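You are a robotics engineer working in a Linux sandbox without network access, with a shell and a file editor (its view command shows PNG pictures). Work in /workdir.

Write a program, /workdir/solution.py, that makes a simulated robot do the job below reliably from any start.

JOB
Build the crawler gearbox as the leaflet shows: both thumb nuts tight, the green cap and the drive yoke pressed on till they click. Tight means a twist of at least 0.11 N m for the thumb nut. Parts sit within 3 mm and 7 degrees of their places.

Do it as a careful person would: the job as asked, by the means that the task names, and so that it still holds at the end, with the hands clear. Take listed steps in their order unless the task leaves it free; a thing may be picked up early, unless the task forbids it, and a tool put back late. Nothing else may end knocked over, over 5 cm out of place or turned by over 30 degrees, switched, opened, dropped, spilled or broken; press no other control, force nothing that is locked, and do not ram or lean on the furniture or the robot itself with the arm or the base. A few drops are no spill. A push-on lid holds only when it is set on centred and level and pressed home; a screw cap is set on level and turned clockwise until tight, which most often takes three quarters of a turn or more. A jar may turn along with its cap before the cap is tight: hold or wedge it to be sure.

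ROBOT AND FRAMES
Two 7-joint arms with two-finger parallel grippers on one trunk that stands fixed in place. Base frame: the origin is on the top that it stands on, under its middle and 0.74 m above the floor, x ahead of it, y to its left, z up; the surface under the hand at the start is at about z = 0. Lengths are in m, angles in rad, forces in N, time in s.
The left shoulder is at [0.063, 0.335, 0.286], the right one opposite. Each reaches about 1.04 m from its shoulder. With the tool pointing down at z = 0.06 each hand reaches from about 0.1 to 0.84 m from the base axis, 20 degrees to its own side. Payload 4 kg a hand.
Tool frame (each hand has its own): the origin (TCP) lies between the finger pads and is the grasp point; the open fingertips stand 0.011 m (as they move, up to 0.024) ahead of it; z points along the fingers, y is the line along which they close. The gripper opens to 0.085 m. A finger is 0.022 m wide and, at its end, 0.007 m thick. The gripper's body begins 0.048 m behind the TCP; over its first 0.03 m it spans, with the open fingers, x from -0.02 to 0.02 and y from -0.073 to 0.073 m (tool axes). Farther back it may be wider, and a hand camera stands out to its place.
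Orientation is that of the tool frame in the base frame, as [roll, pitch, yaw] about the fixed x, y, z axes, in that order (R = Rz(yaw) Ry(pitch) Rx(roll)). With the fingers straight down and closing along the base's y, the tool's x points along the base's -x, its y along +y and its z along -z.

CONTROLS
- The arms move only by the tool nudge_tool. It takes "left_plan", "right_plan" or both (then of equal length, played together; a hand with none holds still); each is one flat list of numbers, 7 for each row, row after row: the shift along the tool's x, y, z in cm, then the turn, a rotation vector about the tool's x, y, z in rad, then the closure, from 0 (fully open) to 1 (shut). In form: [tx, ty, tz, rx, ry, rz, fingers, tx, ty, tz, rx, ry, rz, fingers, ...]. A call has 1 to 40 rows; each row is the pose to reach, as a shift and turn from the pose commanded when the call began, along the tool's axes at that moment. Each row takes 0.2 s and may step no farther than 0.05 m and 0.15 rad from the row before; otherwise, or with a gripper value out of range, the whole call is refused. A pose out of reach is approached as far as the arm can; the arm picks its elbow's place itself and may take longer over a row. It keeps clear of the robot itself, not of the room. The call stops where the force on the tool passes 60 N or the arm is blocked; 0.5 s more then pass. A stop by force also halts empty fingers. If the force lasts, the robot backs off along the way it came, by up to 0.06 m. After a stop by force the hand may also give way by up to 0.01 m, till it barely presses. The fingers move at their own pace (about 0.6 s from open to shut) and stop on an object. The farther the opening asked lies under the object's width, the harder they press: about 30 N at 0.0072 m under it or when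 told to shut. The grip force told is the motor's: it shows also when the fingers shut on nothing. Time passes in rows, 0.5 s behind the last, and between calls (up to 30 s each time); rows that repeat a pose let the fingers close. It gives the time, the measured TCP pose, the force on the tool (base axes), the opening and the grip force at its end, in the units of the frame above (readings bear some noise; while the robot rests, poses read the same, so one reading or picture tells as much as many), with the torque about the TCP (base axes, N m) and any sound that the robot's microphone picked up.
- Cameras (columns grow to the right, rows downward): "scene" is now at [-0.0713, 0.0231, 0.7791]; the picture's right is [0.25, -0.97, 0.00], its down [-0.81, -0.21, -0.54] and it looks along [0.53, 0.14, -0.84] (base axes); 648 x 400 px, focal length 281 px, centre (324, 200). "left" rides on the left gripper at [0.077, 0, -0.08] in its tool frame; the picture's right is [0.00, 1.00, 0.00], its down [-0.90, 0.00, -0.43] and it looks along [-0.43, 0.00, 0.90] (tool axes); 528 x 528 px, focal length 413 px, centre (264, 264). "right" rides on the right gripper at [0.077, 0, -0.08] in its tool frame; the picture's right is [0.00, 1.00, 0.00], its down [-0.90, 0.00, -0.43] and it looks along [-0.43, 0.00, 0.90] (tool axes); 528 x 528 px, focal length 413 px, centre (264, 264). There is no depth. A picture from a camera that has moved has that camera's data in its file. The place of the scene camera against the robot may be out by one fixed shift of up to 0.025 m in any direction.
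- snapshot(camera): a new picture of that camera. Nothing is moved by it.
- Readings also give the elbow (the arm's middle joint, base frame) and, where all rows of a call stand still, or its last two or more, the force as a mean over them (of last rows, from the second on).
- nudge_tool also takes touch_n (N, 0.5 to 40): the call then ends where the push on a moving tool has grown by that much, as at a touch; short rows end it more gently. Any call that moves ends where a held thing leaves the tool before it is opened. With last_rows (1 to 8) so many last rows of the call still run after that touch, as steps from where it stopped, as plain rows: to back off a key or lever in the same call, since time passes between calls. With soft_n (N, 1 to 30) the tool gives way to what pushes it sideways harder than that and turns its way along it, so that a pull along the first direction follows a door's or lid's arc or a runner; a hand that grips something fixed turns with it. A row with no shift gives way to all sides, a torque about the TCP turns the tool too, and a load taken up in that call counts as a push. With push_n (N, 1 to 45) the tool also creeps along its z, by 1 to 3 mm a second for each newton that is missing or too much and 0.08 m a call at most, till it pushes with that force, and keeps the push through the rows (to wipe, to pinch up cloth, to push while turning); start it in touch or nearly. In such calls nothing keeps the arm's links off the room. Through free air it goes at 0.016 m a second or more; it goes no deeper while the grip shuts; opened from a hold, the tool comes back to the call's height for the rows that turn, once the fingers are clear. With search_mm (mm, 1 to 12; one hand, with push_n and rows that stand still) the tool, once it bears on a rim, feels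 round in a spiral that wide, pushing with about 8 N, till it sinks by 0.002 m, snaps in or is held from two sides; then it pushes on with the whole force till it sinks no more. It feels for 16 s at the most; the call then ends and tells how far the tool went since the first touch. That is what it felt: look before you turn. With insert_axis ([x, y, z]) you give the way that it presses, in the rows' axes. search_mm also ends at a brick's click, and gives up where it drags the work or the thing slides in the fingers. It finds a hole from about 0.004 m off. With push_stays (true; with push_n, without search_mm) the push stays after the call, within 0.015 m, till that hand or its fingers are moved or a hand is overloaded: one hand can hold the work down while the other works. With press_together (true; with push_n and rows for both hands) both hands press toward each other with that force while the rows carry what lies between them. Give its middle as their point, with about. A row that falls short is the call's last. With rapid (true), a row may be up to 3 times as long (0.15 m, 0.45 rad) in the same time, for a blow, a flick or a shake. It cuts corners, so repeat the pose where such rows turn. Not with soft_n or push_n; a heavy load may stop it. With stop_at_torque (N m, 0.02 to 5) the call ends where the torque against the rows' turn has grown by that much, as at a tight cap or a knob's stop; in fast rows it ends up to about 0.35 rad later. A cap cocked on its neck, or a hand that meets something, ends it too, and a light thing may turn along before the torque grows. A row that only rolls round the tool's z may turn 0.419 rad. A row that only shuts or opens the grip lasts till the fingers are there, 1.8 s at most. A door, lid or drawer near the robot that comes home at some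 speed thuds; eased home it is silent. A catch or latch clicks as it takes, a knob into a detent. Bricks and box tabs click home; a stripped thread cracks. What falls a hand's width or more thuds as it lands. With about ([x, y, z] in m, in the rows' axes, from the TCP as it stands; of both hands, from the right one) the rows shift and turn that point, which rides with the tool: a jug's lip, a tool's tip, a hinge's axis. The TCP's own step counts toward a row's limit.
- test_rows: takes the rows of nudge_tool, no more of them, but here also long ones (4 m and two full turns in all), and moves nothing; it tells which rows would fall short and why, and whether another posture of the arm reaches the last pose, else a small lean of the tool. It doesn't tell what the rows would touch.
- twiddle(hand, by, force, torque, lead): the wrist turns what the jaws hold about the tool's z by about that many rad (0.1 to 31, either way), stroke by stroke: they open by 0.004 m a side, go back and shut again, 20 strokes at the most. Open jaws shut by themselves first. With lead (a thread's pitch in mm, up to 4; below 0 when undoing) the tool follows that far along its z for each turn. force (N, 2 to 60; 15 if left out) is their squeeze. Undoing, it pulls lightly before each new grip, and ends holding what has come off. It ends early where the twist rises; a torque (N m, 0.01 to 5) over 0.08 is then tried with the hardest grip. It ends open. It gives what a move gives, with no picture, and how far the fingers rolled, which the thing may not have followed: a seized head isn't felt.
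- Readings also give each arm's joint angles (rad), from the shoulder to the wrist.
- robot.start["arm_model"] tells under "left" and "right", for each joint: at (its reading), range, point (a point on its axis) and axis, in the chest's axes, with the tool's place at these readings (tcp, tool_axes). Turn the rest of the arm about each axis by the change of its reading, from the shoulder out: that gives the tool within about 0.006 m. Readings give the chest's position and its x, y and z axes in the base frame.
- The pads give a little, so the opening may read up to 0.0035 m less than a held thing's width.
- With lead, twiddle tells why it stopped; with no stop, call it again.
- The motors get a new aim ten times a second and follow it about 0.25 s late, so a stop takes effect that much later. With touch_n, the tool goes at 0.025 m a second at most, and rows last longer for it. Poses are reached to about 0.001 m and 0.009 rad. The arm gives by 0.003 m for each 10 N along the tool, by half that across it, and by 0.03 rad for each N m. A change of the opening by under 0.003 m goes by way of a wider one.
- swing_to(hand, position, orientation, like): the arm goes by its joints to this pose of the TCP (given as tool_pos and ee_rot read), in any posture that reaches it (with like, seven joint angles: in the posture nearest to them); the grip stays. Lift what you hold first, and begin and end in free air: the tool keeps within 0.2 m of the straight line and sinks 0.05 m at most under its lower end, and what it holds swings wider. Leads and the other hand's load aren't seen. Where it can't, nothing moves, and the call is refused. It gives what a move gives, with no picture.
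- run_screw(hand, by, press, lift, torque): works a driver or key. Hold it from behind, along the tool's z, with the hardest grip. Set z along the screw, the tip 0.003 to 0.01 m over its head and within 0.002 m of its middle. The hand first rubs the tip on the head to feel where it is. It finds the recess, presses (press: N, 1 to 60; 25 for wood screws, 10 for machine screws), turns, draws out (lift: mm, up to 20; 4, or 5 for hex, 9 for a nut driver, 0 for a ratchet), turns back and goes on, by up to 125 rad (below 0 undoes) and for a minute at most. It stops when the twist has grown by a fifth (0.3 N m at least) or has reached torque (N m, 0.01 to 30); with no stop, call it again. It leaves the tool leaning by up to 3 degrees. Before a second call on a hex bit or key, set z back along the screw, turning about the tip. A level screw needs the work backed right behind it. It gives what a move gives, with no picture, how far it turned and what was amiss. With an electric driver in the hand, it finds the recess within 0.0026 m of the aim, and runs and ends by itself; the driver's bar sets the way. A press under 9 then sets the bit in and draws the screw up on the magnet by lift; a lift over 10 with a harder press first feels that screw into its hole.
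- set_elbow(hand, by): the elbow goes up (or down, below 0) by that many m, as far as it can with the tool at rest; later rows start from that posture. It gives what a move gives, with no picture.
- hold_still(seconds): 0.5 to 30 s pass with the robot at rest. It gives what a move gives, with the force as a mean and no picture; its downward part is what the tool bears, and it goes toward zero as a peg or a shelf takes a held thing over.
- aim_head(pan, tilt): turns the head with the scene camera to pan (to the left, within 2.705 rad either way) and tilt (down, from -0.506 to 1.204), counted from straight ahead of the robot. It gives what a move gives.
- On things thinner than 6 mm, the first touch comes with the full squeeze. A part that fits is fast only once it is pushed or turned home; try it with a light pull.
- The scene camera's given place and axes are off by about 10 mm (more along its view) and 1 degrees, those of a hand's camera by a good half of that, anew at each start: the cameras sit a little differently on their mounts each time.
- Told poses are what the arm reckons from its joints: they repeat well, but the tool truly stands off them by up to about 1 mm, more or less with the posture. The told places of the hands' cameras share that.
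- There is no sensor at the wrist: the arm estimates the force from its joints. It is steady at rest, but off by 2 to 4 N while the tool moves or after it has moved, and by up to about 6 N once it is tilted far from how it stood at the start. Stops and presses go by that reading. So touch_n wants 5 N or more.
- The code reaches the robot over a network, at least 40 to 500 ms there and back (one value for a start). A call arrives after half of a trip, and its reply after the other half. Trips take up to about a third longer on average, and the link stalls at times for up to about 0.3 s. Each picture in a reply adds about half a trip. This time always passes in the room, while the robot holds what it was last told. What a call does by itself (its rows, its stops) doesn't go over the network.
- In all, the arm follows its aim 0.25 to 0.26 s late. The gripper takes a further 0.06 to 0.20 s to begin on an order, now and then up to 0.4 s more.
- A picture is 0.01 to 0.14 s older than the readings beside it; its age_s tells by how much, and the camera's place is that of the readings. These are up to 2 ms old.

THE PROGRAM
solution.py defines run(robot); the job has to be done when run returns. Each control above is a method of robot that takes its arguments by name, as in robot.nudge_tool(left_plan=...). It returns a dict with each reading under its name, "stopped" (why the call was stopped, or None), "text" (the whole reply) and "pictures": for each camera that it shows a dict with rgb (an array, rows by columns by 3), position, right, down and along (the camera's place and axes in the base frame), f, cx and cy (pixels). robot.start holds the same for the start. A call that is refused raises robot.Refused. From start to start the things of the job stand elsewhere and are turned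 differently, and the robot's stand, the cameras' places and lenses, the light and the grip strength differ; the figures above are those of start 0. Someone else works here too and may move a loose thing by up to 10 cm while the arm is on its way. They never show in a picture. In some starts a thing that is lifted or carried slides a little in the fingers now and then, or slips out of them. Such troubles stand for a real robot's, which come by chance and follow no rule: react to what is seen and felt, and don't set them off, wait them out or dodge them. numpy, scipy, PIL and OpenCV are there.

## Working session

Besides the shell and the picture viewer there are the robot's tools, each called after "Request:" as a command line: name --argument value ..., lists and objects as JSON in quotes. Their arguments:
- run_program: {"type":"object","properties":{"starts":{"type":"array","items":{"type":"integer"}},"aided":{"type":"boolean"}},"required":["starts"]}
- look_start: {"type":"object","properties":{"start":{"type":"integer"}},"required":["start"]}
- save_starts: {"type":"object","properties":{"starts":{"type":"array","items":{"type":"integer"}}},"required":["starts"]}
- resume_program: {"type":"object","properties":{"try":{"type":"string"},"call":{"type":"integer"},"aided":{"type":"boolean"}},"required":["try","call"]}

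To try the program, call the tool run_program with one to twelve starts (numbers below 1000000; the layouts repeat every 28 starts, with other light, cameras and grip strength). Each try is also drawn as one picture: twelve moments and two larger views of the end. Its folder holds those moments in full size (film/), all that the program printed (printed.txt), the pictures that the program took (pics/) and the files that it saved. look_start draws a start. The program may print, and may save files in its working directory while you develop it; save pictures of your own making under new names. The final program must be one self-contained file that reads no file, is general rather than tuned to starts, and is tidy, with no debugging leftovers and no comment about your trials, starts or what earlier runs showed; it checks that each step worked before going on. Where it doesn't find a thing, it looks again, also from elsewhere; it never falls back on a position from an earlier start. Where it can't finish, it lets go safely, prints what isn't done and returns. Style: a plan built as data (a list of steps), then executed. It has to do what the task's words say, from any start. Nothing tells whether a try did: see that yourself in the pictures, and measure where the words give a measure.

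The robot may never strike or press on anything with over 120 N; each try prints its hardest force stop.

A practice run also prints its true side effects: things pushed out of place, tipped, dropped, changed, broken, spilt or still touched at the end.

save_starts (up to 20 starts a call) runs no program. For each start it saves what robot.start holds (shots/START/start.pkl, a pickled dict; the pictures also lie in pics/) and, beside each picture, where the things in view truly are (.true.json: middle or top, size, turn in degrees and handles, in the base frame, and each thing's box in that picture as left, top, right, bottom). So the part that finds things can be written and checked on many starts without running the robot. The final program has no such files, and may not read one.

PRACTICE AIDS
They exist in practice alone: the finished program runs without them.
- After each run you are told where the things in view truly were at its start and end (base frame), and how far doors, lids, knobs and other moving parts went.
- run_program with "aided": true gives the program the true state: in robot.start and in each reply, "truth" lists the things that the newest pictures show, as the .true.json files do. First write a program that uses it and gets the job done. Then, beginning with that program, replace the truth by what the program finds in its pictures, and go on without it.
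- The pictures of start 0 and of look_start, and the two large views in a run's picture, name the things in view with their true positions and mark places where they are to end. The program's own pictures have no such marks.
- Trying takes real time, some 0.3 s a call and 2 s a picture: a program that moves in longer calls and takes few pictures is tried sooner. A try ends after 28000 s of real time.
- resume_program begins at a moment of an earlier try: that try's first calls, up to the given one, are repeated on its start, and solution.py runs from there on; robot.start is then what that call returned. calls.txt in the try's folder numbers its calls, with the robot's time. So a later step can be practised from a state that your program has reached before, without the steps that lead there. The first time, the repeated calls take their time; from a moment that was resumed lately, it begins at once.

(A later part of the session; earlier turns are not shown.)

```bash
cd /workdir; cat src/00_head* src/10_parts*
```

```text
"""Builds the crawler gearbox as its leaflet shows.

Both hands survey the table and calibrate their cameras on the gearbox's base. Each step of
PLAN then fetches one part, watches it in the fingers on its way, feels it onto its seat,
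fastens it if it is a nut or a snap-on part, and checks the result in a picture.
"""

import itertools
import re
from dataclasses import astuple, dataclass, field, replace
from functools import cached_property, partial
from operator import attrgetter

import cv2
import numpy as np
from scipy import ndimage
from scipy.optimize import least_squares
from scipy.spatial import cKDTree
from scipy.spatial.transform import Rotation

MM = 0.001
AHEAD, LEFT, UP = np.eye(3)
ZERO = np.zeros(3)
QUARTER = np.pi / 2


class Trouble(Exception):
    """Something did not go as it should; the step may be tried again."""


def within(value, limits):
    return (value >= limits[0]) & (value <= limits[1])


def first_of(items):
    return next(filter(None, items), None)


def wrap(angle):
    return (angle + np.pi) % (2 * np.pi) - np.pi


def nearest(angle, period, wanted):
    """The angle, give or take whole periods, that lies nearest to the one wanted."""
    return angle + period * np.round((wanted - angle) / period)


def heading(angle):
    return np.stack([np.cos(angle), np.sin(angle), np.zeros_like(angle)], axis=-1)


CIRCLE = heading(np.arange(24) * np.pi / 12)


def spread(low, high, step=4 * MM):
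    return np.linspace(low, high, int(np.ceil((high - low) / step)) + 1)


def table_grid(step):
    x, y = np.meshgrid(np.arange(-0.1, 0.75, step), np.arange(-0.6, 0.6, step), indexing="ij")
    return np.stack([x, y, np.zeros_like(x)], axis=-1)


def bearing_of(vector):
    return np.arctan2(vector[1], vector[0])


def turned(yaw, tilt=0.0):
    """Axes whose z is tilted from the upright toward the bearing yaw."""
    cy, sy, ct, st = np.cos(yaw), np.sin(yaw), np.cos(tilt), np.sin(tilt)
    return np.array([[cy * ct, -sy, cy * st], [sy * ct, cy, sy * st], [-st, 0.0, ct]])


def apart(one, other):
    """The level distance between two points."""
    return np.hypot(one[0] - other[0], one[1] - other[1])


@dataclass(frozen=True)
class Frame:
    """Where a thing is: the middle of its foot, and its axes."""
    origin: np.ndarray
    axes: np.ndarray

    @property
    def yaw(self):
        return bearing_of(self.axes[:, 1]) - np.pi / 2

    def at(self, local):
        return self.origin + np.asarray(local) @ self.axes.T

    def local(self, points):
        return (points - self.origin) @ self.axes

    def carrying(self, inner):
        """The frame that is given in this one's axes."""
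        return Frame(self.at(inner.origin), self.axes @ inner.axes)

    def relative(self, other):
        """Another frame, given in this one's axes."""
        return Frame(self.local(other.origin), self.axes.T @ other.axes)

    def moved(self, shift):
        return Frame(self.origin + shift, self.axes)


def cylinder(place, radius, height):
    """Points on the wall and the top of an upright cylinder."""
    circle = heading(spread(0, 2 * np.pi, 4 * MM / radius))
    wall = [place + radius * circle + z * UP for z in spread(0, height)]
    return np.concatenate(wall + [place + r * circle + height * UP for r in spread(0, radius)])


def block(place, length, width, height):
    """Points that fill a block standing on a place."""
    sides = spread(-length / 2, length / 2), spread(-width / 2, width / 2), spread(0, height, 6 * MM)
    return place + np.stack(np.meshgrid(*sides), axis=-1).reshape(-1, 3)


# ---------------------------------------------------------------------------
# The parts and the plan
# ---------------------------------------------------------------------------

RED, NOT_RED, WARM = (1, -1, 0), (-1, 1, 0), (1, 0, -1)
DARK, LIGHT = (-0.33, -0.33, -0.33), (0.33, 0.33, 0.33)
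ANY = (-9, 9)


@dataclass(frozen=True)
class Edge:
    """An edge that shows in pictures, in mm. The tone is a mix of colours that is higher inside
    the edge than outside (None: any change). Of a circle "all" shows, or its "near" or "far"
    arc; a "wall" is a cylinder's two outlines from z up to top; a "line" runs along y."""
    radius: float
    z: float
    tone: tuple = None
    arc: str = "all"
    teeth: int = 0
    top: float = 0.0
    x: float = 0.0
    y: float = 0.0


@dataclass(frozen=True)
class Patch:
    """How a part looks from afar: ranges of its tones, its width in mm and its middle's redness."""
    red: tuple
    blue: tuple
    light: tuple
    width: tuple = ANY
    middle: tuple = ANY

    def matches(self, view):
        """The pixels of a view that have its colour."""
        return np.all(list(map(within, view.tones, (self.red, self.blue, self.light))), axis=0)


@dataclass(frozen=True, eq=False)
class Kind:
    """A kind of part. Its body is made of discs (radius, from z, to z; in mm); the fingers take
    the first, with their tips at the height tip above its foot. Marks are edges that show only
    at times; signs are edges that tell its ends apart where its shape does not."""
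    name: str
    width: float
    tip: float
    body: tuple
    edges: tuple
    patch: Patch
    rest: float = 0.0
    length: float = 0.0
    marks: tuple = ()
    signs: tuple = ()
    reversible: bool = False

    @cached_property
    def height(self):
        return max(top for _, _, top in self.body) * MM

    @cached_property
    def hulls(self):
        """The corner points of each convex piece of its body."""
        box = np.array(list(itertools.product((-0.5, 0.5), (-0.5, 0.5), (0,)))) * (self.length, self.width, 0)
        return [np.concatenate([(box if self.length else radius * MM * CIRCLE) + z * MM * UP for z in ends])
                for radius, *ends in self.body]

    @cached_property
    def corners(self):
        return np.concatenate(self.hulls)

    @cached_property
    def reach(self):
        """How far it extends from its middle."""
        return np.linalg.norm(self.corners - self.height / 2 * UP, axis=1).max()

    @cached_property
    def skin(self):
        if self.length:
            return block(ZERO, self.length, self.width, self.height)
        return np.concatenate([cylinder(low * MM * UP, radius * MM, (top - low) * MM) for radius, low, top in self.body])


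@dataclass(eq=False)
class Part:
    """A part on the table. One that is astray does not stand upright where parts are kept."""
    kind: Kind
    frame: Frame
    clarity: float = 0.0
    astray: bool = False
    examined: bool = False

    @property
    def outline(self):
        return self.frame.at(self.kind.skin)

    @property
    def middle(self):
        return self.frame.at(self.kind.height / 2 * UP)


@dataclass(frozen=True)
class Step:
    """One part's way into the gearbox: its place along the base, the height of its foot when it
    is home, the height of the pin or pocket that it goes onto, and what makes it fast."""
    name: str
    kind: Kind
    x: float
    seat: float
    mouth: float
    fastening: str = None


def shaft(name, length, tone, patch, grooved):
    edges = (Edge(3, length), Edge(4, length - 1, tone, "far"), Edge(3.8, 17, tone, "wall", top=length - 2))
    groove = tuple(Edge(3.8, length - depth, None, "near") for depth in (4.4, 5.6) if grooved)
    return Kind(name, 8 * MM, (length - 18) * MM, ((4, length - 28, length), (4, 0, length - 28)), edges, patch,
                rest=6 * MM, marks=(Edge(4, 1, tone, "near"),), signs=groove, reversible=not grooved)


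def rings(z):
    return tuple(Edge(radius, z, x=x / MM) for x in POCKETS for radius in (14.0, 11.65))


POCKETS = FIRST, MIDDLE, OUTPUT = -37.5 * MM, -7.5 * MM, 37.5 * MM
STUDS = (-82.5 * MM, 82.5 * MM)
SOCKETS = (-45 * MM, 0.0, 45 * MM)
SCREWS = tuple(Edge(3, z, DARK, x=x, y=y * side) for side in (-1, 1) for x, y, z in
               ((-64.5, 23, 17.1), (65.5, 23, 17.1), (-102, 34, 9.1), (102, 34, 9.1)))
BASE_EDGES = SCREWS + rings(20)
PRONGS = tuple(edge for x in (-7, -4.7, 4.7, 7) for edge in (
    Edge(2.5, 24.3, arc="line", x=x), Edge(0, 15, arc="wall", top=21, x=x, y=-4.5),
    Edge(0, 15, arc="wall", top=21, x=x, y=4.5)))

BEARING = Kind("bearing", 22 * MM, 3.2 * MM, ((11, 0, 7),),
               (Edge(9, 7, RED), Edge(6.2, 7, NOT_RED)),
               Patch((0.25, 9), (-0.25, 0.3), ANY, (14, 27), (-9, 0.62)), reversible=True)
LONG_SHAFT = shaft("long shaft", 66, None, Patch((0.03, 0.25), (-0.1, 0.3), (-0.9, 9)), grooved=True)
SHORT_SHAFT = shaft("short shaft", 45, DARK, Patch((-0.1, 0.2), (-0.05, 0.35), (-9, -0.3)), grooved=False)
OUTPUT_SHAFT = shaft("output shaft", 56, WARM, Patch((0.08, 0.5), (-1.2, -0.2), ANY), grooved=True)
SMALL_GEAR = Kind("small gear", 20 * MM, 3 * MM, ((10.7, 0, 15),),
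                  (Edge(4.8, 14.6, DARK), Edge(7.2, 14.5, LIGHT, "near"),
                   Edge(11.1, 13.6, WARM, "far", 16), Edge(11.1, 1, WARM, "near", 16)),
                  Patch((0.1, 0.45), (-1.2, -0.35), ANY, (20, 34)), reversible=True)
IDLER_GEAR = Kind("idler gear", 39 * MM, 3 * MM, ((20.7, 0, 15),),
                  (Edge(4.3, 14.5, DARK), Edge(8.75, 14.6, LIGHT, "near"), Edge(14.85, 13.8, DARK, "far"),
                   Edge(21.3, 13.8, LIGHT, "all", 32)),
                  Patch((0.06, 0.25), (-0.15, 0.06), (0.0, 9), (37, 52)), reversible=True)
LARGE_GEAR = Kind("large gear", 49 * MM, 3 * MM, ((25.5, 0, 15),),
                  (Edge(4.5, 14.7, DARK), Edge(8.7, 14.7, LIGHT, "near"), Edge(19.4, 14.3, None, "far"),
                   Edge(25.8, 14.3, DARK, "far", 40), Edge(25.9, 1.3, DARK, "near", 40)),
                  Patch((-0.05, 0.15), (0.07, 0.3), (-9, -0.3), (44, 62)), reversible=True)
SPACER = Kind("spacer", 15 * MM, 6 * MM, ((7.6, 0, 24),),
              (Edge(3.6, 24), Edge(7.8, 24, RED, "far"), Edge(7.8, 4, RED, "wall", top=22),
               Edge(7.6, 0, RED, "near")),
              Patch((0.25, 9), (-0.25, 0.3), ANY, (14, 30), (0.42, 9)), reversible=True)
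BRIDGE = Kind("bridge", 34 * MM, 1 * MM, ((17, 0, 8),),
              rings(9.7) + tuple(Edge(3.4, 6, DARK, x=x / MM) for x in STUDS),
              Patch((-9, -0.1), (0.25, 9), ANY), rest=11 * MM, length=190 * MM)
NUT = Kind("thumb nut", 24 * MM, 7 * MM, ((11.8, 7, 17), (6.5, 0, 7)),
           (Edge(3.25, 17.2, DARK), Edge(11.85, 17.2, DARK, "far", 30), Edge(11.8, 7, DARK, "near", 30)),
           Patch((-0.05, 0.15), (0.05, 0.3), (-9, -0.45), (19, 31)))
SPUR_GEAR = Kind("spur gear", 49 * MM, 2.5 * MM, ((25.2, 0, 12),),
                 (Edge(4.1, 11.3, DARK), Edge(8.5, 11.3, LIGHT, "near"), Edge(19.9, 10.5, DARK, "far"),
                  Edge(25.5, 10.5, WARM, "far", 62), Edge(25.4, 1, WARM, "near", 62)),
                 Patch((0.4, 9), (-1.2, -0.25), ANY, (45, 62)), reversible=True)
YOKE = Kind("drive yoke", 17 * MM, 3 * MM, ((8.5, 0, 13.3), (6.5, 13.3, 24.3)),
            (Edge(8.55, 13.3), Edge(8.1, 0, None, "near"), Edge(8.5, 2, None, "wall", top=12)),
            Patch((0.03, 0.18), (0.02, 0.18), (-0.45, 9), (12, 26)), marks=PRONGS)
CAP = Kind("green cap", 18 * MM, 4 * MM, ((8.9, 0, 13), (7.4, 13, 15)),
           (Edge(8.85, 13, None, "far"), Edge(7.15, 15), Edge(8.7, -0.3, None, "near"),
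            Edge(8.85, 2, None, "wall", top=12)),
           Patch((-0.9, -0.2), (-0.7, -0.12), ANY, (16, 28)), signs=(Edge(4.2, 0, DARK), Edge(7.15, 15)))
RACK = Patch((0.04, 0.2), (0.045, 0.22), (-9, 0.1))
PAPER = Patch((0.06, 9), (-0.12, 0.12), (-0.15, 9))
LOOSE_KINDS = (BEARING, SMALL_GEAR, IDLER_GEAR, LARGE_GEAR, SPACER, NUT, SPUR_GEAR, YOKE, CAP)

PLAN = [
    Step("first lower bearing", BEARING, FIRST, 16 * MM, 20 * MM),
    Step("middle lower bearing", BEARING, MIDDLE, 16 * MM, 20 * MM),
    Step("output lower bearing", BEARING, OUTPUT, 16 * MM, 20 * MM),
    Step("long shaft", LONG_SHAFT, FIRST, 8 * MM, 23 * MM),
    Step("short shaft", SHORT_SHAFT, MIDDLE, 8 * MM, 23 * MM),
    Step("output shaft", OUTPUT_SHAFT, OUTPUT, 8 * MM, 23 * MM),
    Step("small gear", SMALL_GEAR, FIRST, 23 * MM, 74 * MM),
    Step("idler gear", IDLER_GEAR, MIDDLE, 23 * MM, 53 * MM),
    Step("large gear", LARGE_GEAR, OUTPUT, 23 * MM, 64 * MM),
    Step("first spacer", SPACER, STUDS[0], 16 * MM, 62 * MM),
    Step("second spacer", SPACER, STUDS[1], 16 * MM, 62 * MM),
    Step("bridge", BRIDGE, 0.0, 40 * MM, 74 * MM),
    Step("first upper bearing", BEARING, FIRST, 46 * MM, 74 * MM),
    Step("middle upper bearing", BEARING, MIDDLE, 46 * MM, 53 * MM),
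    Step("output upper bearing", BEARING, OUTPUT, 46 * MM, 64 * MM),
    Step("first thumb nut", NUT, STUDS[0], 46 * MM, 62 * MM, "screw"),
    Step("second thumb nut", NUT, STUDS[1], 46 * MM, 62 * MM, "screw"),
    Step("spur gear", SPUR_GEAR, FIRST, 53 * MM, 74 * MM),
    Step("drive yoke", YOKE, OUTPUT, 53 * MM, 64 * MM, "snap"),
    Step("green cap", CAP, FIRST, 65 * MM, 74 * MM, "snap"),
]
```

```bash
cd /workdir; cat src/40_hand*
```

```text
# ---------------------------------------------------------------------------
# The hands
# ---------------------------------------------------------------------------

FULL_OPENING = 0.0851
HALF_PAD = 11 * MM
UPPER_ARM, FOREARM, WRIST = 0.4208, 0.3143, 0.3095
GIVE = 0.3 * MM
OPEN_ZONE = np.array([[0.22, -0.17], [0.33, 0.17]])
ABOVE_PARTS, ROOM_TO_SWING, ABOVE_ALL = 0.12, 0.26, 0.40


@dataclass(frozen=True)
class Pose:
    """A pose of the tool: head is the way to its camera's side, toward which it may lean."""
    position: np.ndarray
    head: float
    lean: float = 0.0

    @cached_property
    def frame(self):
        return Frame(self.position, turned(self.head, self.lean) * (1, -1, -1))

    def moved(self, shift):
        return replace(self, position=self.position + shift)

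    def back(self, distance):
        return self.moved(-distance * self.frame.axes[:, 2])

    def at_height(self, z):
        return self.moved((z - self.position[2]) * UP)

    @property
    def upright(self):
        return replace(self, lean=0.0)

    @property
    def gate(self):
        """The nearest pose in the middle of the table, where the hand is free to turn."""
        return replace(self, position=np.append(np.clip(self.position[:2], *OPEN_ZONE), self.position[2]))


def fingertip_lead(opening):
    """How far the fingertips stand ahead of the TCP."""
    return np.interp(opening / MM, (0, 8, 17, 25, 34, 51, 68, 85), (24, 24.3, 24.4, 23.7, 23.1, 20.6, 16.8, 11)) * MM


def gripper_spheres(opening):
    """Spheres (x, y, z, radius) in the tool's frame that cover fingers, body, wrist and camera."""
    tip, half = fingertip_lead(opening) / MM, opening / 2 / MM
    spheres = [(x * side, (half + out) * finger, tip - back, radius)
               for finger in (-1, 1) for side in (-1, 1)
               for x, out, back, radius in ((2.5, 3.5, 3, 3.5), (7.5, 3.5, 3, 3.5), (6, 5, 12, 5), (5, 7, 23, 7),
                                            (6, 13, 37, 11), (6, 20, 54, 14), (4, 18, 74, 17))]
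    spheres += [(0, 0, -z, radius) for z, radius in ((72, 24), (105, 42), (140, 46), (190, 48), (250, 48), (310, 55))]
    spheres += [(x, y, -95, 22) for x in (55, 80) for y in (-12, 12)]
    return np.array(spheres) * MM


def room(poses, opening, obstacles):
    """The least distance between the gripper at any of these poses and the obstacles."""
    spheres = gripper_spheres(opening)
    centres = np.array([pose.frame.at(spheres[:, :3]) for pose in poses])
    return (obstacles.query(centres, distance_upper_bound=0.08)[0] - spheres[:, 3]).min()


def angle_about(axis, start, end):
    return np.arctan2(np.linalg.det([axis, start, end]), start @ end)


class Hand:
    """One arm with its gripper and camera. It keeps its own measure of where the base is."""

    def __init__(self, robot, side):
        self.robot, self.side, self.shoulder = robot, side, SHOULDERS[side]
        self.sign = 1 if side == "left" else -1
        self.mount, self.base = np.zeros(6), None
        self.closure, self.parked, self.clicked = 0.0, False, False
        self.read(robot.start)
        self.aim = self.pose

    def read(self, reply):
        axes = Rotation.from_euler("xyz", reply[self.side + "_ee_rot"]).as_matrix()
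        self.tool = Frame(np.array(reply[self.side + "_tool_pos"], float), axes)
        self.pose = Pose(self.tool.origin, np.arctan2(axes[0, 1], -axes[1, 1]), np.arctan2(-axes[2, 0], -axes[2, 2]))
        self.opening, self.angles = reply[self.side + "_opening"], reply[self.side + "_joint angles"]
        self.elbow = np.array(reply[self.side + "_elbow"], float)
        self.push = max(0.0, -axes[:, 2] @ reply[self.side + "_wrist_force"])
        self.clicked |= bool(re.search(r"heard:.*(snap|click)", reply["text"]))
        return reply

    @property
    def along_base(self):
        """The heading along the base at which this hand works with ease."""
        return nearest(self.base.yaw, np.pi, -self.sign * QUARTER)

    @property
    def elbow_drift(self):
        """How far the elbow has swung aside from where the plain posture has it."""
        wrist = self.tool.at(-WRIST * UP) - self.shoulder
        return abs((self.elbow - self.shoulder) @ heading(bearing_of(wrist) + QUARTER))

    def joints(self, pose):
        """The arm's plain posture at a pose, with the elbow up; None where it is out of reach."""
        x, _, along = pose.frame.axes.T
        wrist = pose.position - WRIST * along - self.shoulder
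        span, azimuth = np.linalg.norm(wrist), bearing_of(wrist)
        if not 0.252 < span < 0.722 or apart(wrist, -2 * self.shoulder * LEFT) < 0.16:
            return None
        elbow = np.pi - np.arccos((UPPER_ARM ** 2 + FOREARM ** 2 - span ** 2) / (2 * UPPER_ARM * FOREARM))
        raised = np.arccos(wrist[2] / span) - np.arcsin(FOREARM * np.sin(elbow) / span)
        _, hinge, forearm = turned(azimuth, raised + elbow).T
        wrist_hinge, bend = np.cross(forearm, along), np.arccos(forearm @ along)
        if abs(angle_about(forearm, hinge, wrist_hinge)) > 2.0:
            wrist_hinge, bend = -wrist_hinge, -bend
        twist, roll = angle_about(forearm, hinge, wrist_hinge), angle_about(along, np.cross(along, wrist_hinge), x)
        if abs(bend) > 2.0 or abs(roll) > 2.75:
            return None
        return [-self.sign * azimuth, raised, 0.0, elbow, self.sign * twist, bend, self.sign * roll]

    def at_ease(self, pose):
        """Whether a pose lies well within the limits of the elbow and the wrist."""
        posture = self.joints(pose)
        return posture is not None and posture[3] < 2.3 and abs(posture[6]) < 2.5

    def line(self, start, end, step):
        """Poses on the straight way from start to end, turned so that the wrist does not wind up."""
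        first, last = (bearing_of(pose.position - self.shoulder) for pose in (start, end))
        turn = wrap(end.head - last) - wrap(start.head - first) + wrap(last - first)
        if abs(wrap(turn)) < 0.1:
            turn = wrap(turn)
        count = np.ceil(max(np.linalg.norm(end.position - start.position) / step,
                            np.hypot(turn, end.lean - start.lean) / 0.13, 1))
        return [Pose(start.position + (end.position - start.position) * share, start.head + turn * share,
                     start.lean + (end.lean - start.lean) * share) for share in np.arange(1, count + 1) / count]

    def way(self, waypoints, step=0.03):
        return [pose for start, end in zip(waypoints, waypoints[1:]) for pose in self.line(start, end, step)]

    def route(self, start, end, opening, obstacles):
        """The waypoints of the simplest free way above the parts, or None. Where it must, the hand
        comes upright first, and goes by the middle of the table."""
        def ways_out(pose):
            pose = pose.at_height(max(high if high < ROOM_TO_SWING else low, ABOVE_PARTS))
            return [pose], [pose, pose.upright], [pose, pose.upright, pose.upright.gate], \
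                [pose, pose.gate, pose.upright.gate]

        low, high = sorted((start.position[2], end.position[2]))
        margin = min(15 * MM, room([start, end], opening, obstacles) - 2 * MM)
        for out, back in sorted(itertools.product(ways_out(start), ways_out(end)), key=lambda pair: sum(map(len, pair))):
            waypoints = out + back[::-1] + [end]
            way = self.way([start] + waypoints)[2:]
            if all(map(self.joints, way)) and room(way, opening, obstacles) > margin:
                return waypoints
        return None

    def middle_for(self, pose):
        """An easy pose in the middle of the table from which to make for this one."""
        return replace(pose.upright.gate, head=-self.sign * QUARTER)

    def gets_to(self, pose, opening, obstacles):
        return bool(self.joints(pose) and self.route(self.middle_for(pose), pose, opening, obstacles))

    def rows(self, poses):
        rows = []
        for pose in poses:
            step = self.aim.frame.relative(pose.frame)
            rows += [*(step.origin * 100), *Rotation.from_matrix(step.axes).as_rotvec(), self.closure]
        return {self.side + "_plan": [float(value) for value in rows]}

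    def play(self, poses, **options):
        """Run through the poses in one call; tells why it ended before the last, if it did."""
        reply = self.read(self.robot.nudge_tool(**self.rows(poses), **options))
        short = np.linalg.norm(self.pose.position - poses[-1].position) > 8 * MM
        ended = reply["stopped"] or ("out of reach" if short else None)
        if "push_n" in options:
            self.aim = self.pose.back(-GIVE * self.push)
        else:
            self.aim = self.pose if ended else poses[-1]
        return ended

    def glide(self, *waypoints, step=0.03):
        """Go through free air by straight lines, in stretches, and keep the elbow from swinging out."""
        way = self.way((self.aim,) + waypoints, step)
        for first in range(0, len(way), 10):
            stretch = way[first:first + 10]
            if ended := self.play(stretch + stretch[-1:]):
                raise Trouble(f"the {self.side} hand did not get there: {ended}")
            if self.elbow_drift > 0.125:
                self.read(self.robot.set_elbow(hand=self.side, by=0.2))

    def rise(self, direction, z):
        """Draw away from the parts, slowly at first, till the TCP is at least this high."""
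        if self.aim.position[2] < z:
            self.glide(self.aim.moved(0.02 * direction), step=0.01)
            self.glide(self.aim.moved(max(0.0, z - self.aim.position[2]) / direction[2] * direction))

    def swing(self, pose):
        """Go by the joints, which ends exactly at the pose and in the plain posture."""
        like = self.joints(pose)
        if like is None:
            raise Trouble(f"out of the {self.side} hand's reach")
        angles = Rotation.from_matrix(pose.frame.axes).as_euler("xyz")
        reply = self.read(self.robot.swing_to(hand=self.side, position=pose.position.tolist(),
                                              orientation=angles.tolist(), like=[float(j) for j in like]))
        self.aim = self.pose if reply["stopped"] else pose
        if reply["stopped"]:
            raise Trouble(f"the {self.side} hand did not get there: {reply['stopped']}")

    def travel(self, pose, obstacles):
        """Go to a pose above the things on the table. Only a far leaning hand is left as it comes."""
        waypoints = None if self.parked else self.route(self.aim, pose, self.opening, obstacles)
        if waypoints is None:
            self.play(self.line(self.aim, self.aim.at_height(max(self.aim.position[2], ROOM_TO_SWING)), 0.02))
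            self.swing(self.middle_for(pose).at_height(ABOVE_ALL))
            self.parked = False
            waypoints = self.route(self.aim, pose, self.opening, obstacles)
        if waypoints is None:
            raise Trouble(f"there is no free way for the {self.side} hand")
        self.glide(*waypoints)
        if pose.lean > -0.35:
            self.straighten(pose)

    def straighten(self, pose):
        """Swing into the plain posture; where the arm is far from it, high above the table."""
        if np.abs(np.subtract(self.joints(pose), self.angles)).max() > 0.9 and pose.position[2] < ROOM_TO_SWING:
            high = pose.at_height(ROOM_TO_SWING)
            self.glide(high)
            self.swing(high)
            self.glide(pose)
        self.swing(pose)

    def park(self, obstacles):
        if not self.parked:
            if self.aim.position[2] < ROOM_TO_SWING:
                self.travel(self.middle_for(self.aim).at_height(max(self.aim.position[2], ABOVE_PARTS)), obstacles)
            self.glide(self.aim.at_height(max(ABOVE_ALL, self.aim.position[2])))
            self.swing(Pose(np.array([0.5, 0.33 * self.sign, 0.6]), 0.0, -0.6))
            self.parked = True

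    def feel(self, pose, step=2.5 * MM):
        """Go slowly toward a pose, till a touch ends the way; tells how much of it is left."""
        start, way = self.aim, pose.position - self.aim.position
        if self.play(self.line(start, pose, step) + [pose], touch_n=6.0):
            self.aim = start.moved(way * ((self.pose.position - start.position) @ way) / (way @ way))
        return np.linalg.norm(pose.position - self.aim.position)

    def grip(self, opening):
        self.closure = float(np.clip(1 - opening / FULL_OPENING, 0, 1))
        self.play([self.aim] * 3)

    def twiddle(self, angle, torque):
        """Turn a nut on its thread; tells whether it stopped at the torque, and how far it rolled."""
        reply = self.read(self.robot.twiddle(hand=self.side, by=angle, lead=1.0, torque=torque))
        self.aim, self.closure = self.pose, float(np.clip(1 - self.opening / FULL_OPENING, 0, 1))
        return "torque asked for" in (reply["stopped"] or ""), abs(reply["fingers rolled"])

    def look(self):
        self.play([self.aim] * 2)
        return View(self.robot.snapshot(camera=self.side)["pictures"][self.side], self.mount)
```

```bash
cd /workdir; cat src/45_bench* src/30_table*
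```

```text
# ---------------------------------------------------------------------------
# Looking over the table
# ---------------------------------------------------------------------------

SURVEY = ((0.34, 0.12, 1.57), (0.34, 0.30, -1.57), (0.22, 0.22, 0.0), (0.20, 0.02, -0.3))


class Bench:
    """The two hands, of which one works at a time, and what their cameras have seen."""

    def __init__(self, robot):
        self.hands = [Hand(robot, "left"), Hand(robot, "right")]
        self.hand = self.hands[0]
        self.table = Table()
        self.asides, self.overviews = itertools.cycle((0.0, 0.018, -0.015, -0.005, 0.01)), {}
        self.inspector, self.earlier, self.earlier_loose = None, [], None

    def use(self, hand):
        for other in self.hands:
            if other is not hand:
                other.park(self.table.obstacles())
        self.hand = hand

    def go(self, pose):
        self.hand.travel(pose, self.table.obstacles())

    def look_from(self, pose):
        self.go(pose)
        return self.hand.look()

    def look_around(self, hand, aside):
        """Views of this hand's half of the table; with another aside, from a little elsewhere."""
        self.use(hand)
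        hand.park(self.table.obstacles())
        hand.grip(FULL_OPENING)
        poses = [Pose(np.array([x, (y + aside) * hand.sign, 0.33]), (head + 8 * aside) * hand.sign)
                 for x, y, head in SURVEY]
        views = [self.look_from(poses[0])]
        for pose in poses[1:]:
            hand.glide(pose)
            views.append(hand.look())
        return views

    def survey(self):
        """Calibrate the cameras, list the parts, map the obstacles and look at the empty base."""
        views, aside = [], next(self.asides)
        for hand in self.hands:
            own = self.look_around(hand, aside)
            if hand.base is None:
                self.calibrate(views + own)
                for view in own:
                    view.set_mount(hand.mount)
            self.overviews[hand] = aside, own
            views += own
        rack = find_rack(views)
        self.table.loose = find_shafts(views, rack)
        for view in views:
            self.table.note(view)
        if not self.table.listed(BRIDGE):
            raise Trouble("the bridge is not seen")
        self.table.map_out(views, self.hand.base, rack)
        self.remember(self.inspect(self.hand))

    def look_again(self):
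        """Bring the list of loose parts up to date with new views of the whole table."""
        aside = next(self.asides)
        for hand in self.hands:
            for view in self.look_around(hand, aside):
                self.table.note(view)

    def calibrate(self, survey):
        hand, base = self.hand, first_of(map(find_base, survey))
        if base is None:
            raise Trouble("the gearbox's base is not seen")
        sightings, outward = [], bearing_of(base.origin - hand.shoulder)
        for head in outward + hand.sign * np.array([2.4, 0.8, -0.8, -2.4]):
            view = self.look_from(Pose(base.origin * (1, 1, 0) + 0.18 * UP + 0.04 * heading(head), head))
            seen = find_base(view)
            sightings += screw_sightings(view, seen) if seen else []
        hand.mount, base = calibrate(sightings, base)
        along = nearest(base.yaw, np.pi, outward)
        for x, z, head in ((STUDS[0], 0.12, along), (STUDS[1], 0.12, along), (0, 0.085, along),
                           (0, 0.085, outward + hand.sign * 2.4)):
            sightings += screw_sightings(self.look_from(Pose(base.at([x, 0, z]), head)), base)
        hand.mount, hand.base = calibrate(sightings, base)

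    def inspect(self, hand):
        """Views of the gearbox from both sides, always from the same places."""
        self.use(hand)
        hand.grip(FULL_OPENING)
        return [self.look_from(Pose(hand.base.at(0.14 * UP) - 0.02 * heading(head), head))
                for head in hand.along_base + np.array([-1.4, 1.4])]

    def remember(self, views):
        """Keep views of the gearbox as it should be, to tell later what has fallen onto it."""
        self.inspector, self.earlier = self.hand, views
        self.earlier_loose = np.concatenate([self.table.clutter] + [part.outline for part in self.table.loose])

    def vantages(self, hand, place):
        """Poses from which a hand can look at a place closely, from up to three sides."""
        obstacles = self.table.obstacles()

        def free(pose):
            return (hand.at_ease(pose) and room([pose], FULL_OPENING, obstacles) > 12 * MM
                    and hand.gets_to(pose, FULL_OPENING, obstacles))

        choices = list(itertools.product((0.115, 0.17), (0.15, -0.2, 0.45), (0.0, 0.4, -0.4, 0.8, -0.8)))
        sides = [(Pose(place, side + aside, lean).back(distance) for distance, lean, aside in choices)
                 for side in bearing_of(place - hand.shoulder) + np.array([-2.0, 0.0, 2.0])]
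        return list(filter(None, (first_of(filter(free, poses)) for poses in sides)))

    def leads(self, kind, near, changes):
        """Places where a missing part may lie: what has changed on and around the gearbox, the
        place where it was last, and what has changed on the rest of the table."""
        def nearest_of(novelties):
            places = filter(self.table.covers, places_of(kind, novelties))
            return sorted(places, key=lambda place: apart(place, near))[:4]

        yield from nearest_of(changes)
        yield np.append(near[:2], 12 * MM)
        known = np.concatenate([part.outline for part in self.table.loose + self.table.built + self.table.rests])
        for hand in sorted(self.hands, key=lambda hand: -hand.sign * near[1]):
            aside, earlier = self.overviews[hand]
            views = self.look_around(hand, aside)
            yield from nearest_of([Novelty.since(view, old, known) for view, old in zip(views, earlier)])

    def seek(self, kind, near):
        """Find a part that has fallen or was moved, on the gearbox or on the table, and list it."""
        changes = [Novelty.since(view, earlier, self.earlier_loose)
                   for view, earlier in zip(self.inspect(self.inspector), self.earlier)]
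        examined = []
        for place in self.leads(kind, near, changes):
            if all(np.linalg.norm(place - other) > 12 * MM for other in examined):
                examined.append(place)
                if part := self.examine(kind, place, changes):
                    self.table.loose.append(part)
                    return

    def examine(self, kind, place, changes):
        """Look closely at a place; gives the part of this kind that lies there, or None."""
        options = [(hand, self.vantages(hand, place)) for hand in self.hands]
        hand, poses = max(options, key=lambda option: (len(option[1]), option[0] is self.inspector))
        self.use(hand)
        hand.grip(FULL_OPENING)
        views, changes = [self.look_from(pose) for pose in poses], changes * (hand is self.inspector)
        novelties = [Novelty.besides(view, self.table.points()) for view in views] + changes
        return find_stray(kind, list(filter(None, (novelty.around(kind, place) for novelty in novelties))), views)


# ---------------------------------------------------------------------------
# What stands on the table
# ---------------------------------------------------------------------------

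CELL = 5 * MM
SHOULDERS = {"left": np.array([0.063, 0.335, 0.286]), "right": np.array([0.063, -0.335, 0.286])}


def robot_body():
    """The head's post with its foot and its overhanging plate, and the arms' pedestals,
    with some of the distance that the robot keeps from itself."""
    return np.concatenate([cylinder(ZERO, 0.052, 0.012), cylinder(ZERO, 0.04, 0.5),
                           block(np.array([0.04, 0, 0.08]), 0.08, 0.05, 0.03)]
                          + [cylinder(place * (1, 1, 0), 0.062, 0.35) for place in SHOULDERS.values()])


def fixtures(base, rack, stand):
    """The gearbox's base with its rings and studs, the shafts' rack and the bridge's stand."""
    pieces = [(base, block(ZERO, 0.216, 0.08, 8 * MM)), (base, block(ZERO, 0.19, 0.06, 16 * MM)),
              (rack, block(ZERO, 0.14, 0.044, 6 * MM)), (stand, block(ZERO, 0.12, 0.012, 5 * MM))]
    pieces += [(base, cylinder(x * AHEAD, 14 * MM, 20 * MM)) for x in POCKETS]
    pieces += [(base, cylinder(x * AHEAD, 3 * MM, 62 * MM)) for x in STUDS]
    pieces += [(rack, cylinder(x * AHEAD, 8 * MM, 18 * MM)) for x in SOCKETS]
    pieces += [(stand, block(x * AHEAD, 0.012, 0.042, BRIDGE.rest)) for x in (-0.062, 0.062)]
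    return np.concatenate([frame.at(points) for frame, points in pieces])


class Table:
    """The loose parts, the parts built in so far, and all else that the hands must keep clear of."""

    def __init__(self):
        self.cells = table_grid(CELL)
        self.loose, self.built = [], []
        self.fixed, self.clutter = robot_body(), np.zeros((0, 3))
        self.rests = []

    def listed(self, kind):
        return [part for part in self.loose if part.kind is kind]

    def rest_of(self, kind):
        """Where the bridge was found on its stand, or a shaft in its socket."""
        return first_of(part.frame for part in self.rests if part.kind is kind)

    def amid_clutter(self, part):
        return np.count_nonzero(np.linalg.norm(self.clutter - part.middle, axis=1) < 0.05) > 150

    def covers(self, place):
        return within(place[:2], (self.cells[0, 0, :2], self.cells[-1, -1, :2])).all()

    def lacks(self, kind):
        known = sum(part.kind is kind for part in self.loose + self.built)
        return known < sum(step.kind is kind for step in PLAN)

    def map_out(self, views, base, rack):
        """Whatever hides the table and is no part of the job counts as an obstacle: a sheet of
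        paper behind the base as a leaflet that leans back, anything else that is wide as a wall."""
        bare, paper = (seen_as(look, views, self.cells) for look in (attrgetter("bare_table"), PAPER.matches))
        self.rests = [replace(part) for part in self.loose if part.kind.rest]
        stand = self.rest_of(BRIDGE).moved(-BRIDGE.rest * UP)
        self.fixed = np.concatenate([robot_body(), fixtures(base, rack, stand)])
        known = cKDTree(self.points()[:, :2]).query(self.cells[..., :2], distance_upper_bound=0.012)[0] < 0.012
        other = ndimage.binary_opening(~bare & ~known, np.ones((2, 2)))
        leaflet = other & ndimage.binary_closing(paper, np.ones((7, 7))) & (self.cells[..., 0] > base.origin[0])
        leaflet = ndimage.binary_opening(leaflet, np.ones((9, 15)))
        behind = np.cumsum(np.cumsum(leaflet, axis=0) > 0, axis=0) * CELL
        slope = ndimage.maximum_filter(2.75 * behind, size=(3, 7))
        sheet = within(slope, (CELL, 0.32))
        wide = ndimage.binary_opening(ndimage.maximum_filter(other, 3), np.ones((27, 27))) & (slope == 0)
        wall = wide & ~ndimage.binary_erosion(wide)
        high = [self.cells[sheet] + (slope[sheet, None] - drop) * UP for drop in (0.0, 0.007)]
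        high += [self.cells[wall] + z * UP for z in spread(0.04, 0.36, 0.01)]
        self.fixed = np.concatenate([self.fixed] + high)
        self.clutter = np.concatenate([self.cells[other] + z * UP for z in (0.0, 0.01, 0.02, 0.03)])

    def note(self, view):
        """Bring the list of loose parts up to date with a view."""
        for part in list(self.loose):
            spot = part.middle + 0.4 * part.kind.width * CIRCLE
            if view.lookup(view.bare_table, view.project(spot)).all() and not part.kind.rest:
                self.loose.remove(part)
        bridge_is_in = any(part.kind is BRIDGE for part in self.built)
        for new in find_loose(view) + ([] if bridge_is_in else find_bridge(view)):
            same = [part for part in self.loose if apart(part.middle, new.middle) < 14 * MM
                    or part.kind is new.kind is BRIDGE]
            if not same:
                self.loose.append(new)
                away = np.linalg.norm((self.clutter - new.middle)[:, :2], axis=1) > new.kind.reach + 8 * MM
                self.clutter = self.clutter[away]
            elif not same[0].examined and (new.clarity > 0.8 * same[0].clarity or new.kind is same[0].kind):
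                same[0].kind, same[0].frame = new.kind, new.frame
                same[0].clarity = max(same[0].clarity, new.clarity)

    def points(self, without=None):
        parts = [part.outline for part in self.loose + self.built if part is not without]
        return np.concatenate([self.fixed, self.clutter] + parts)

    def obstacles(self, without=None):
        return cKDTree(self.points(without))
```

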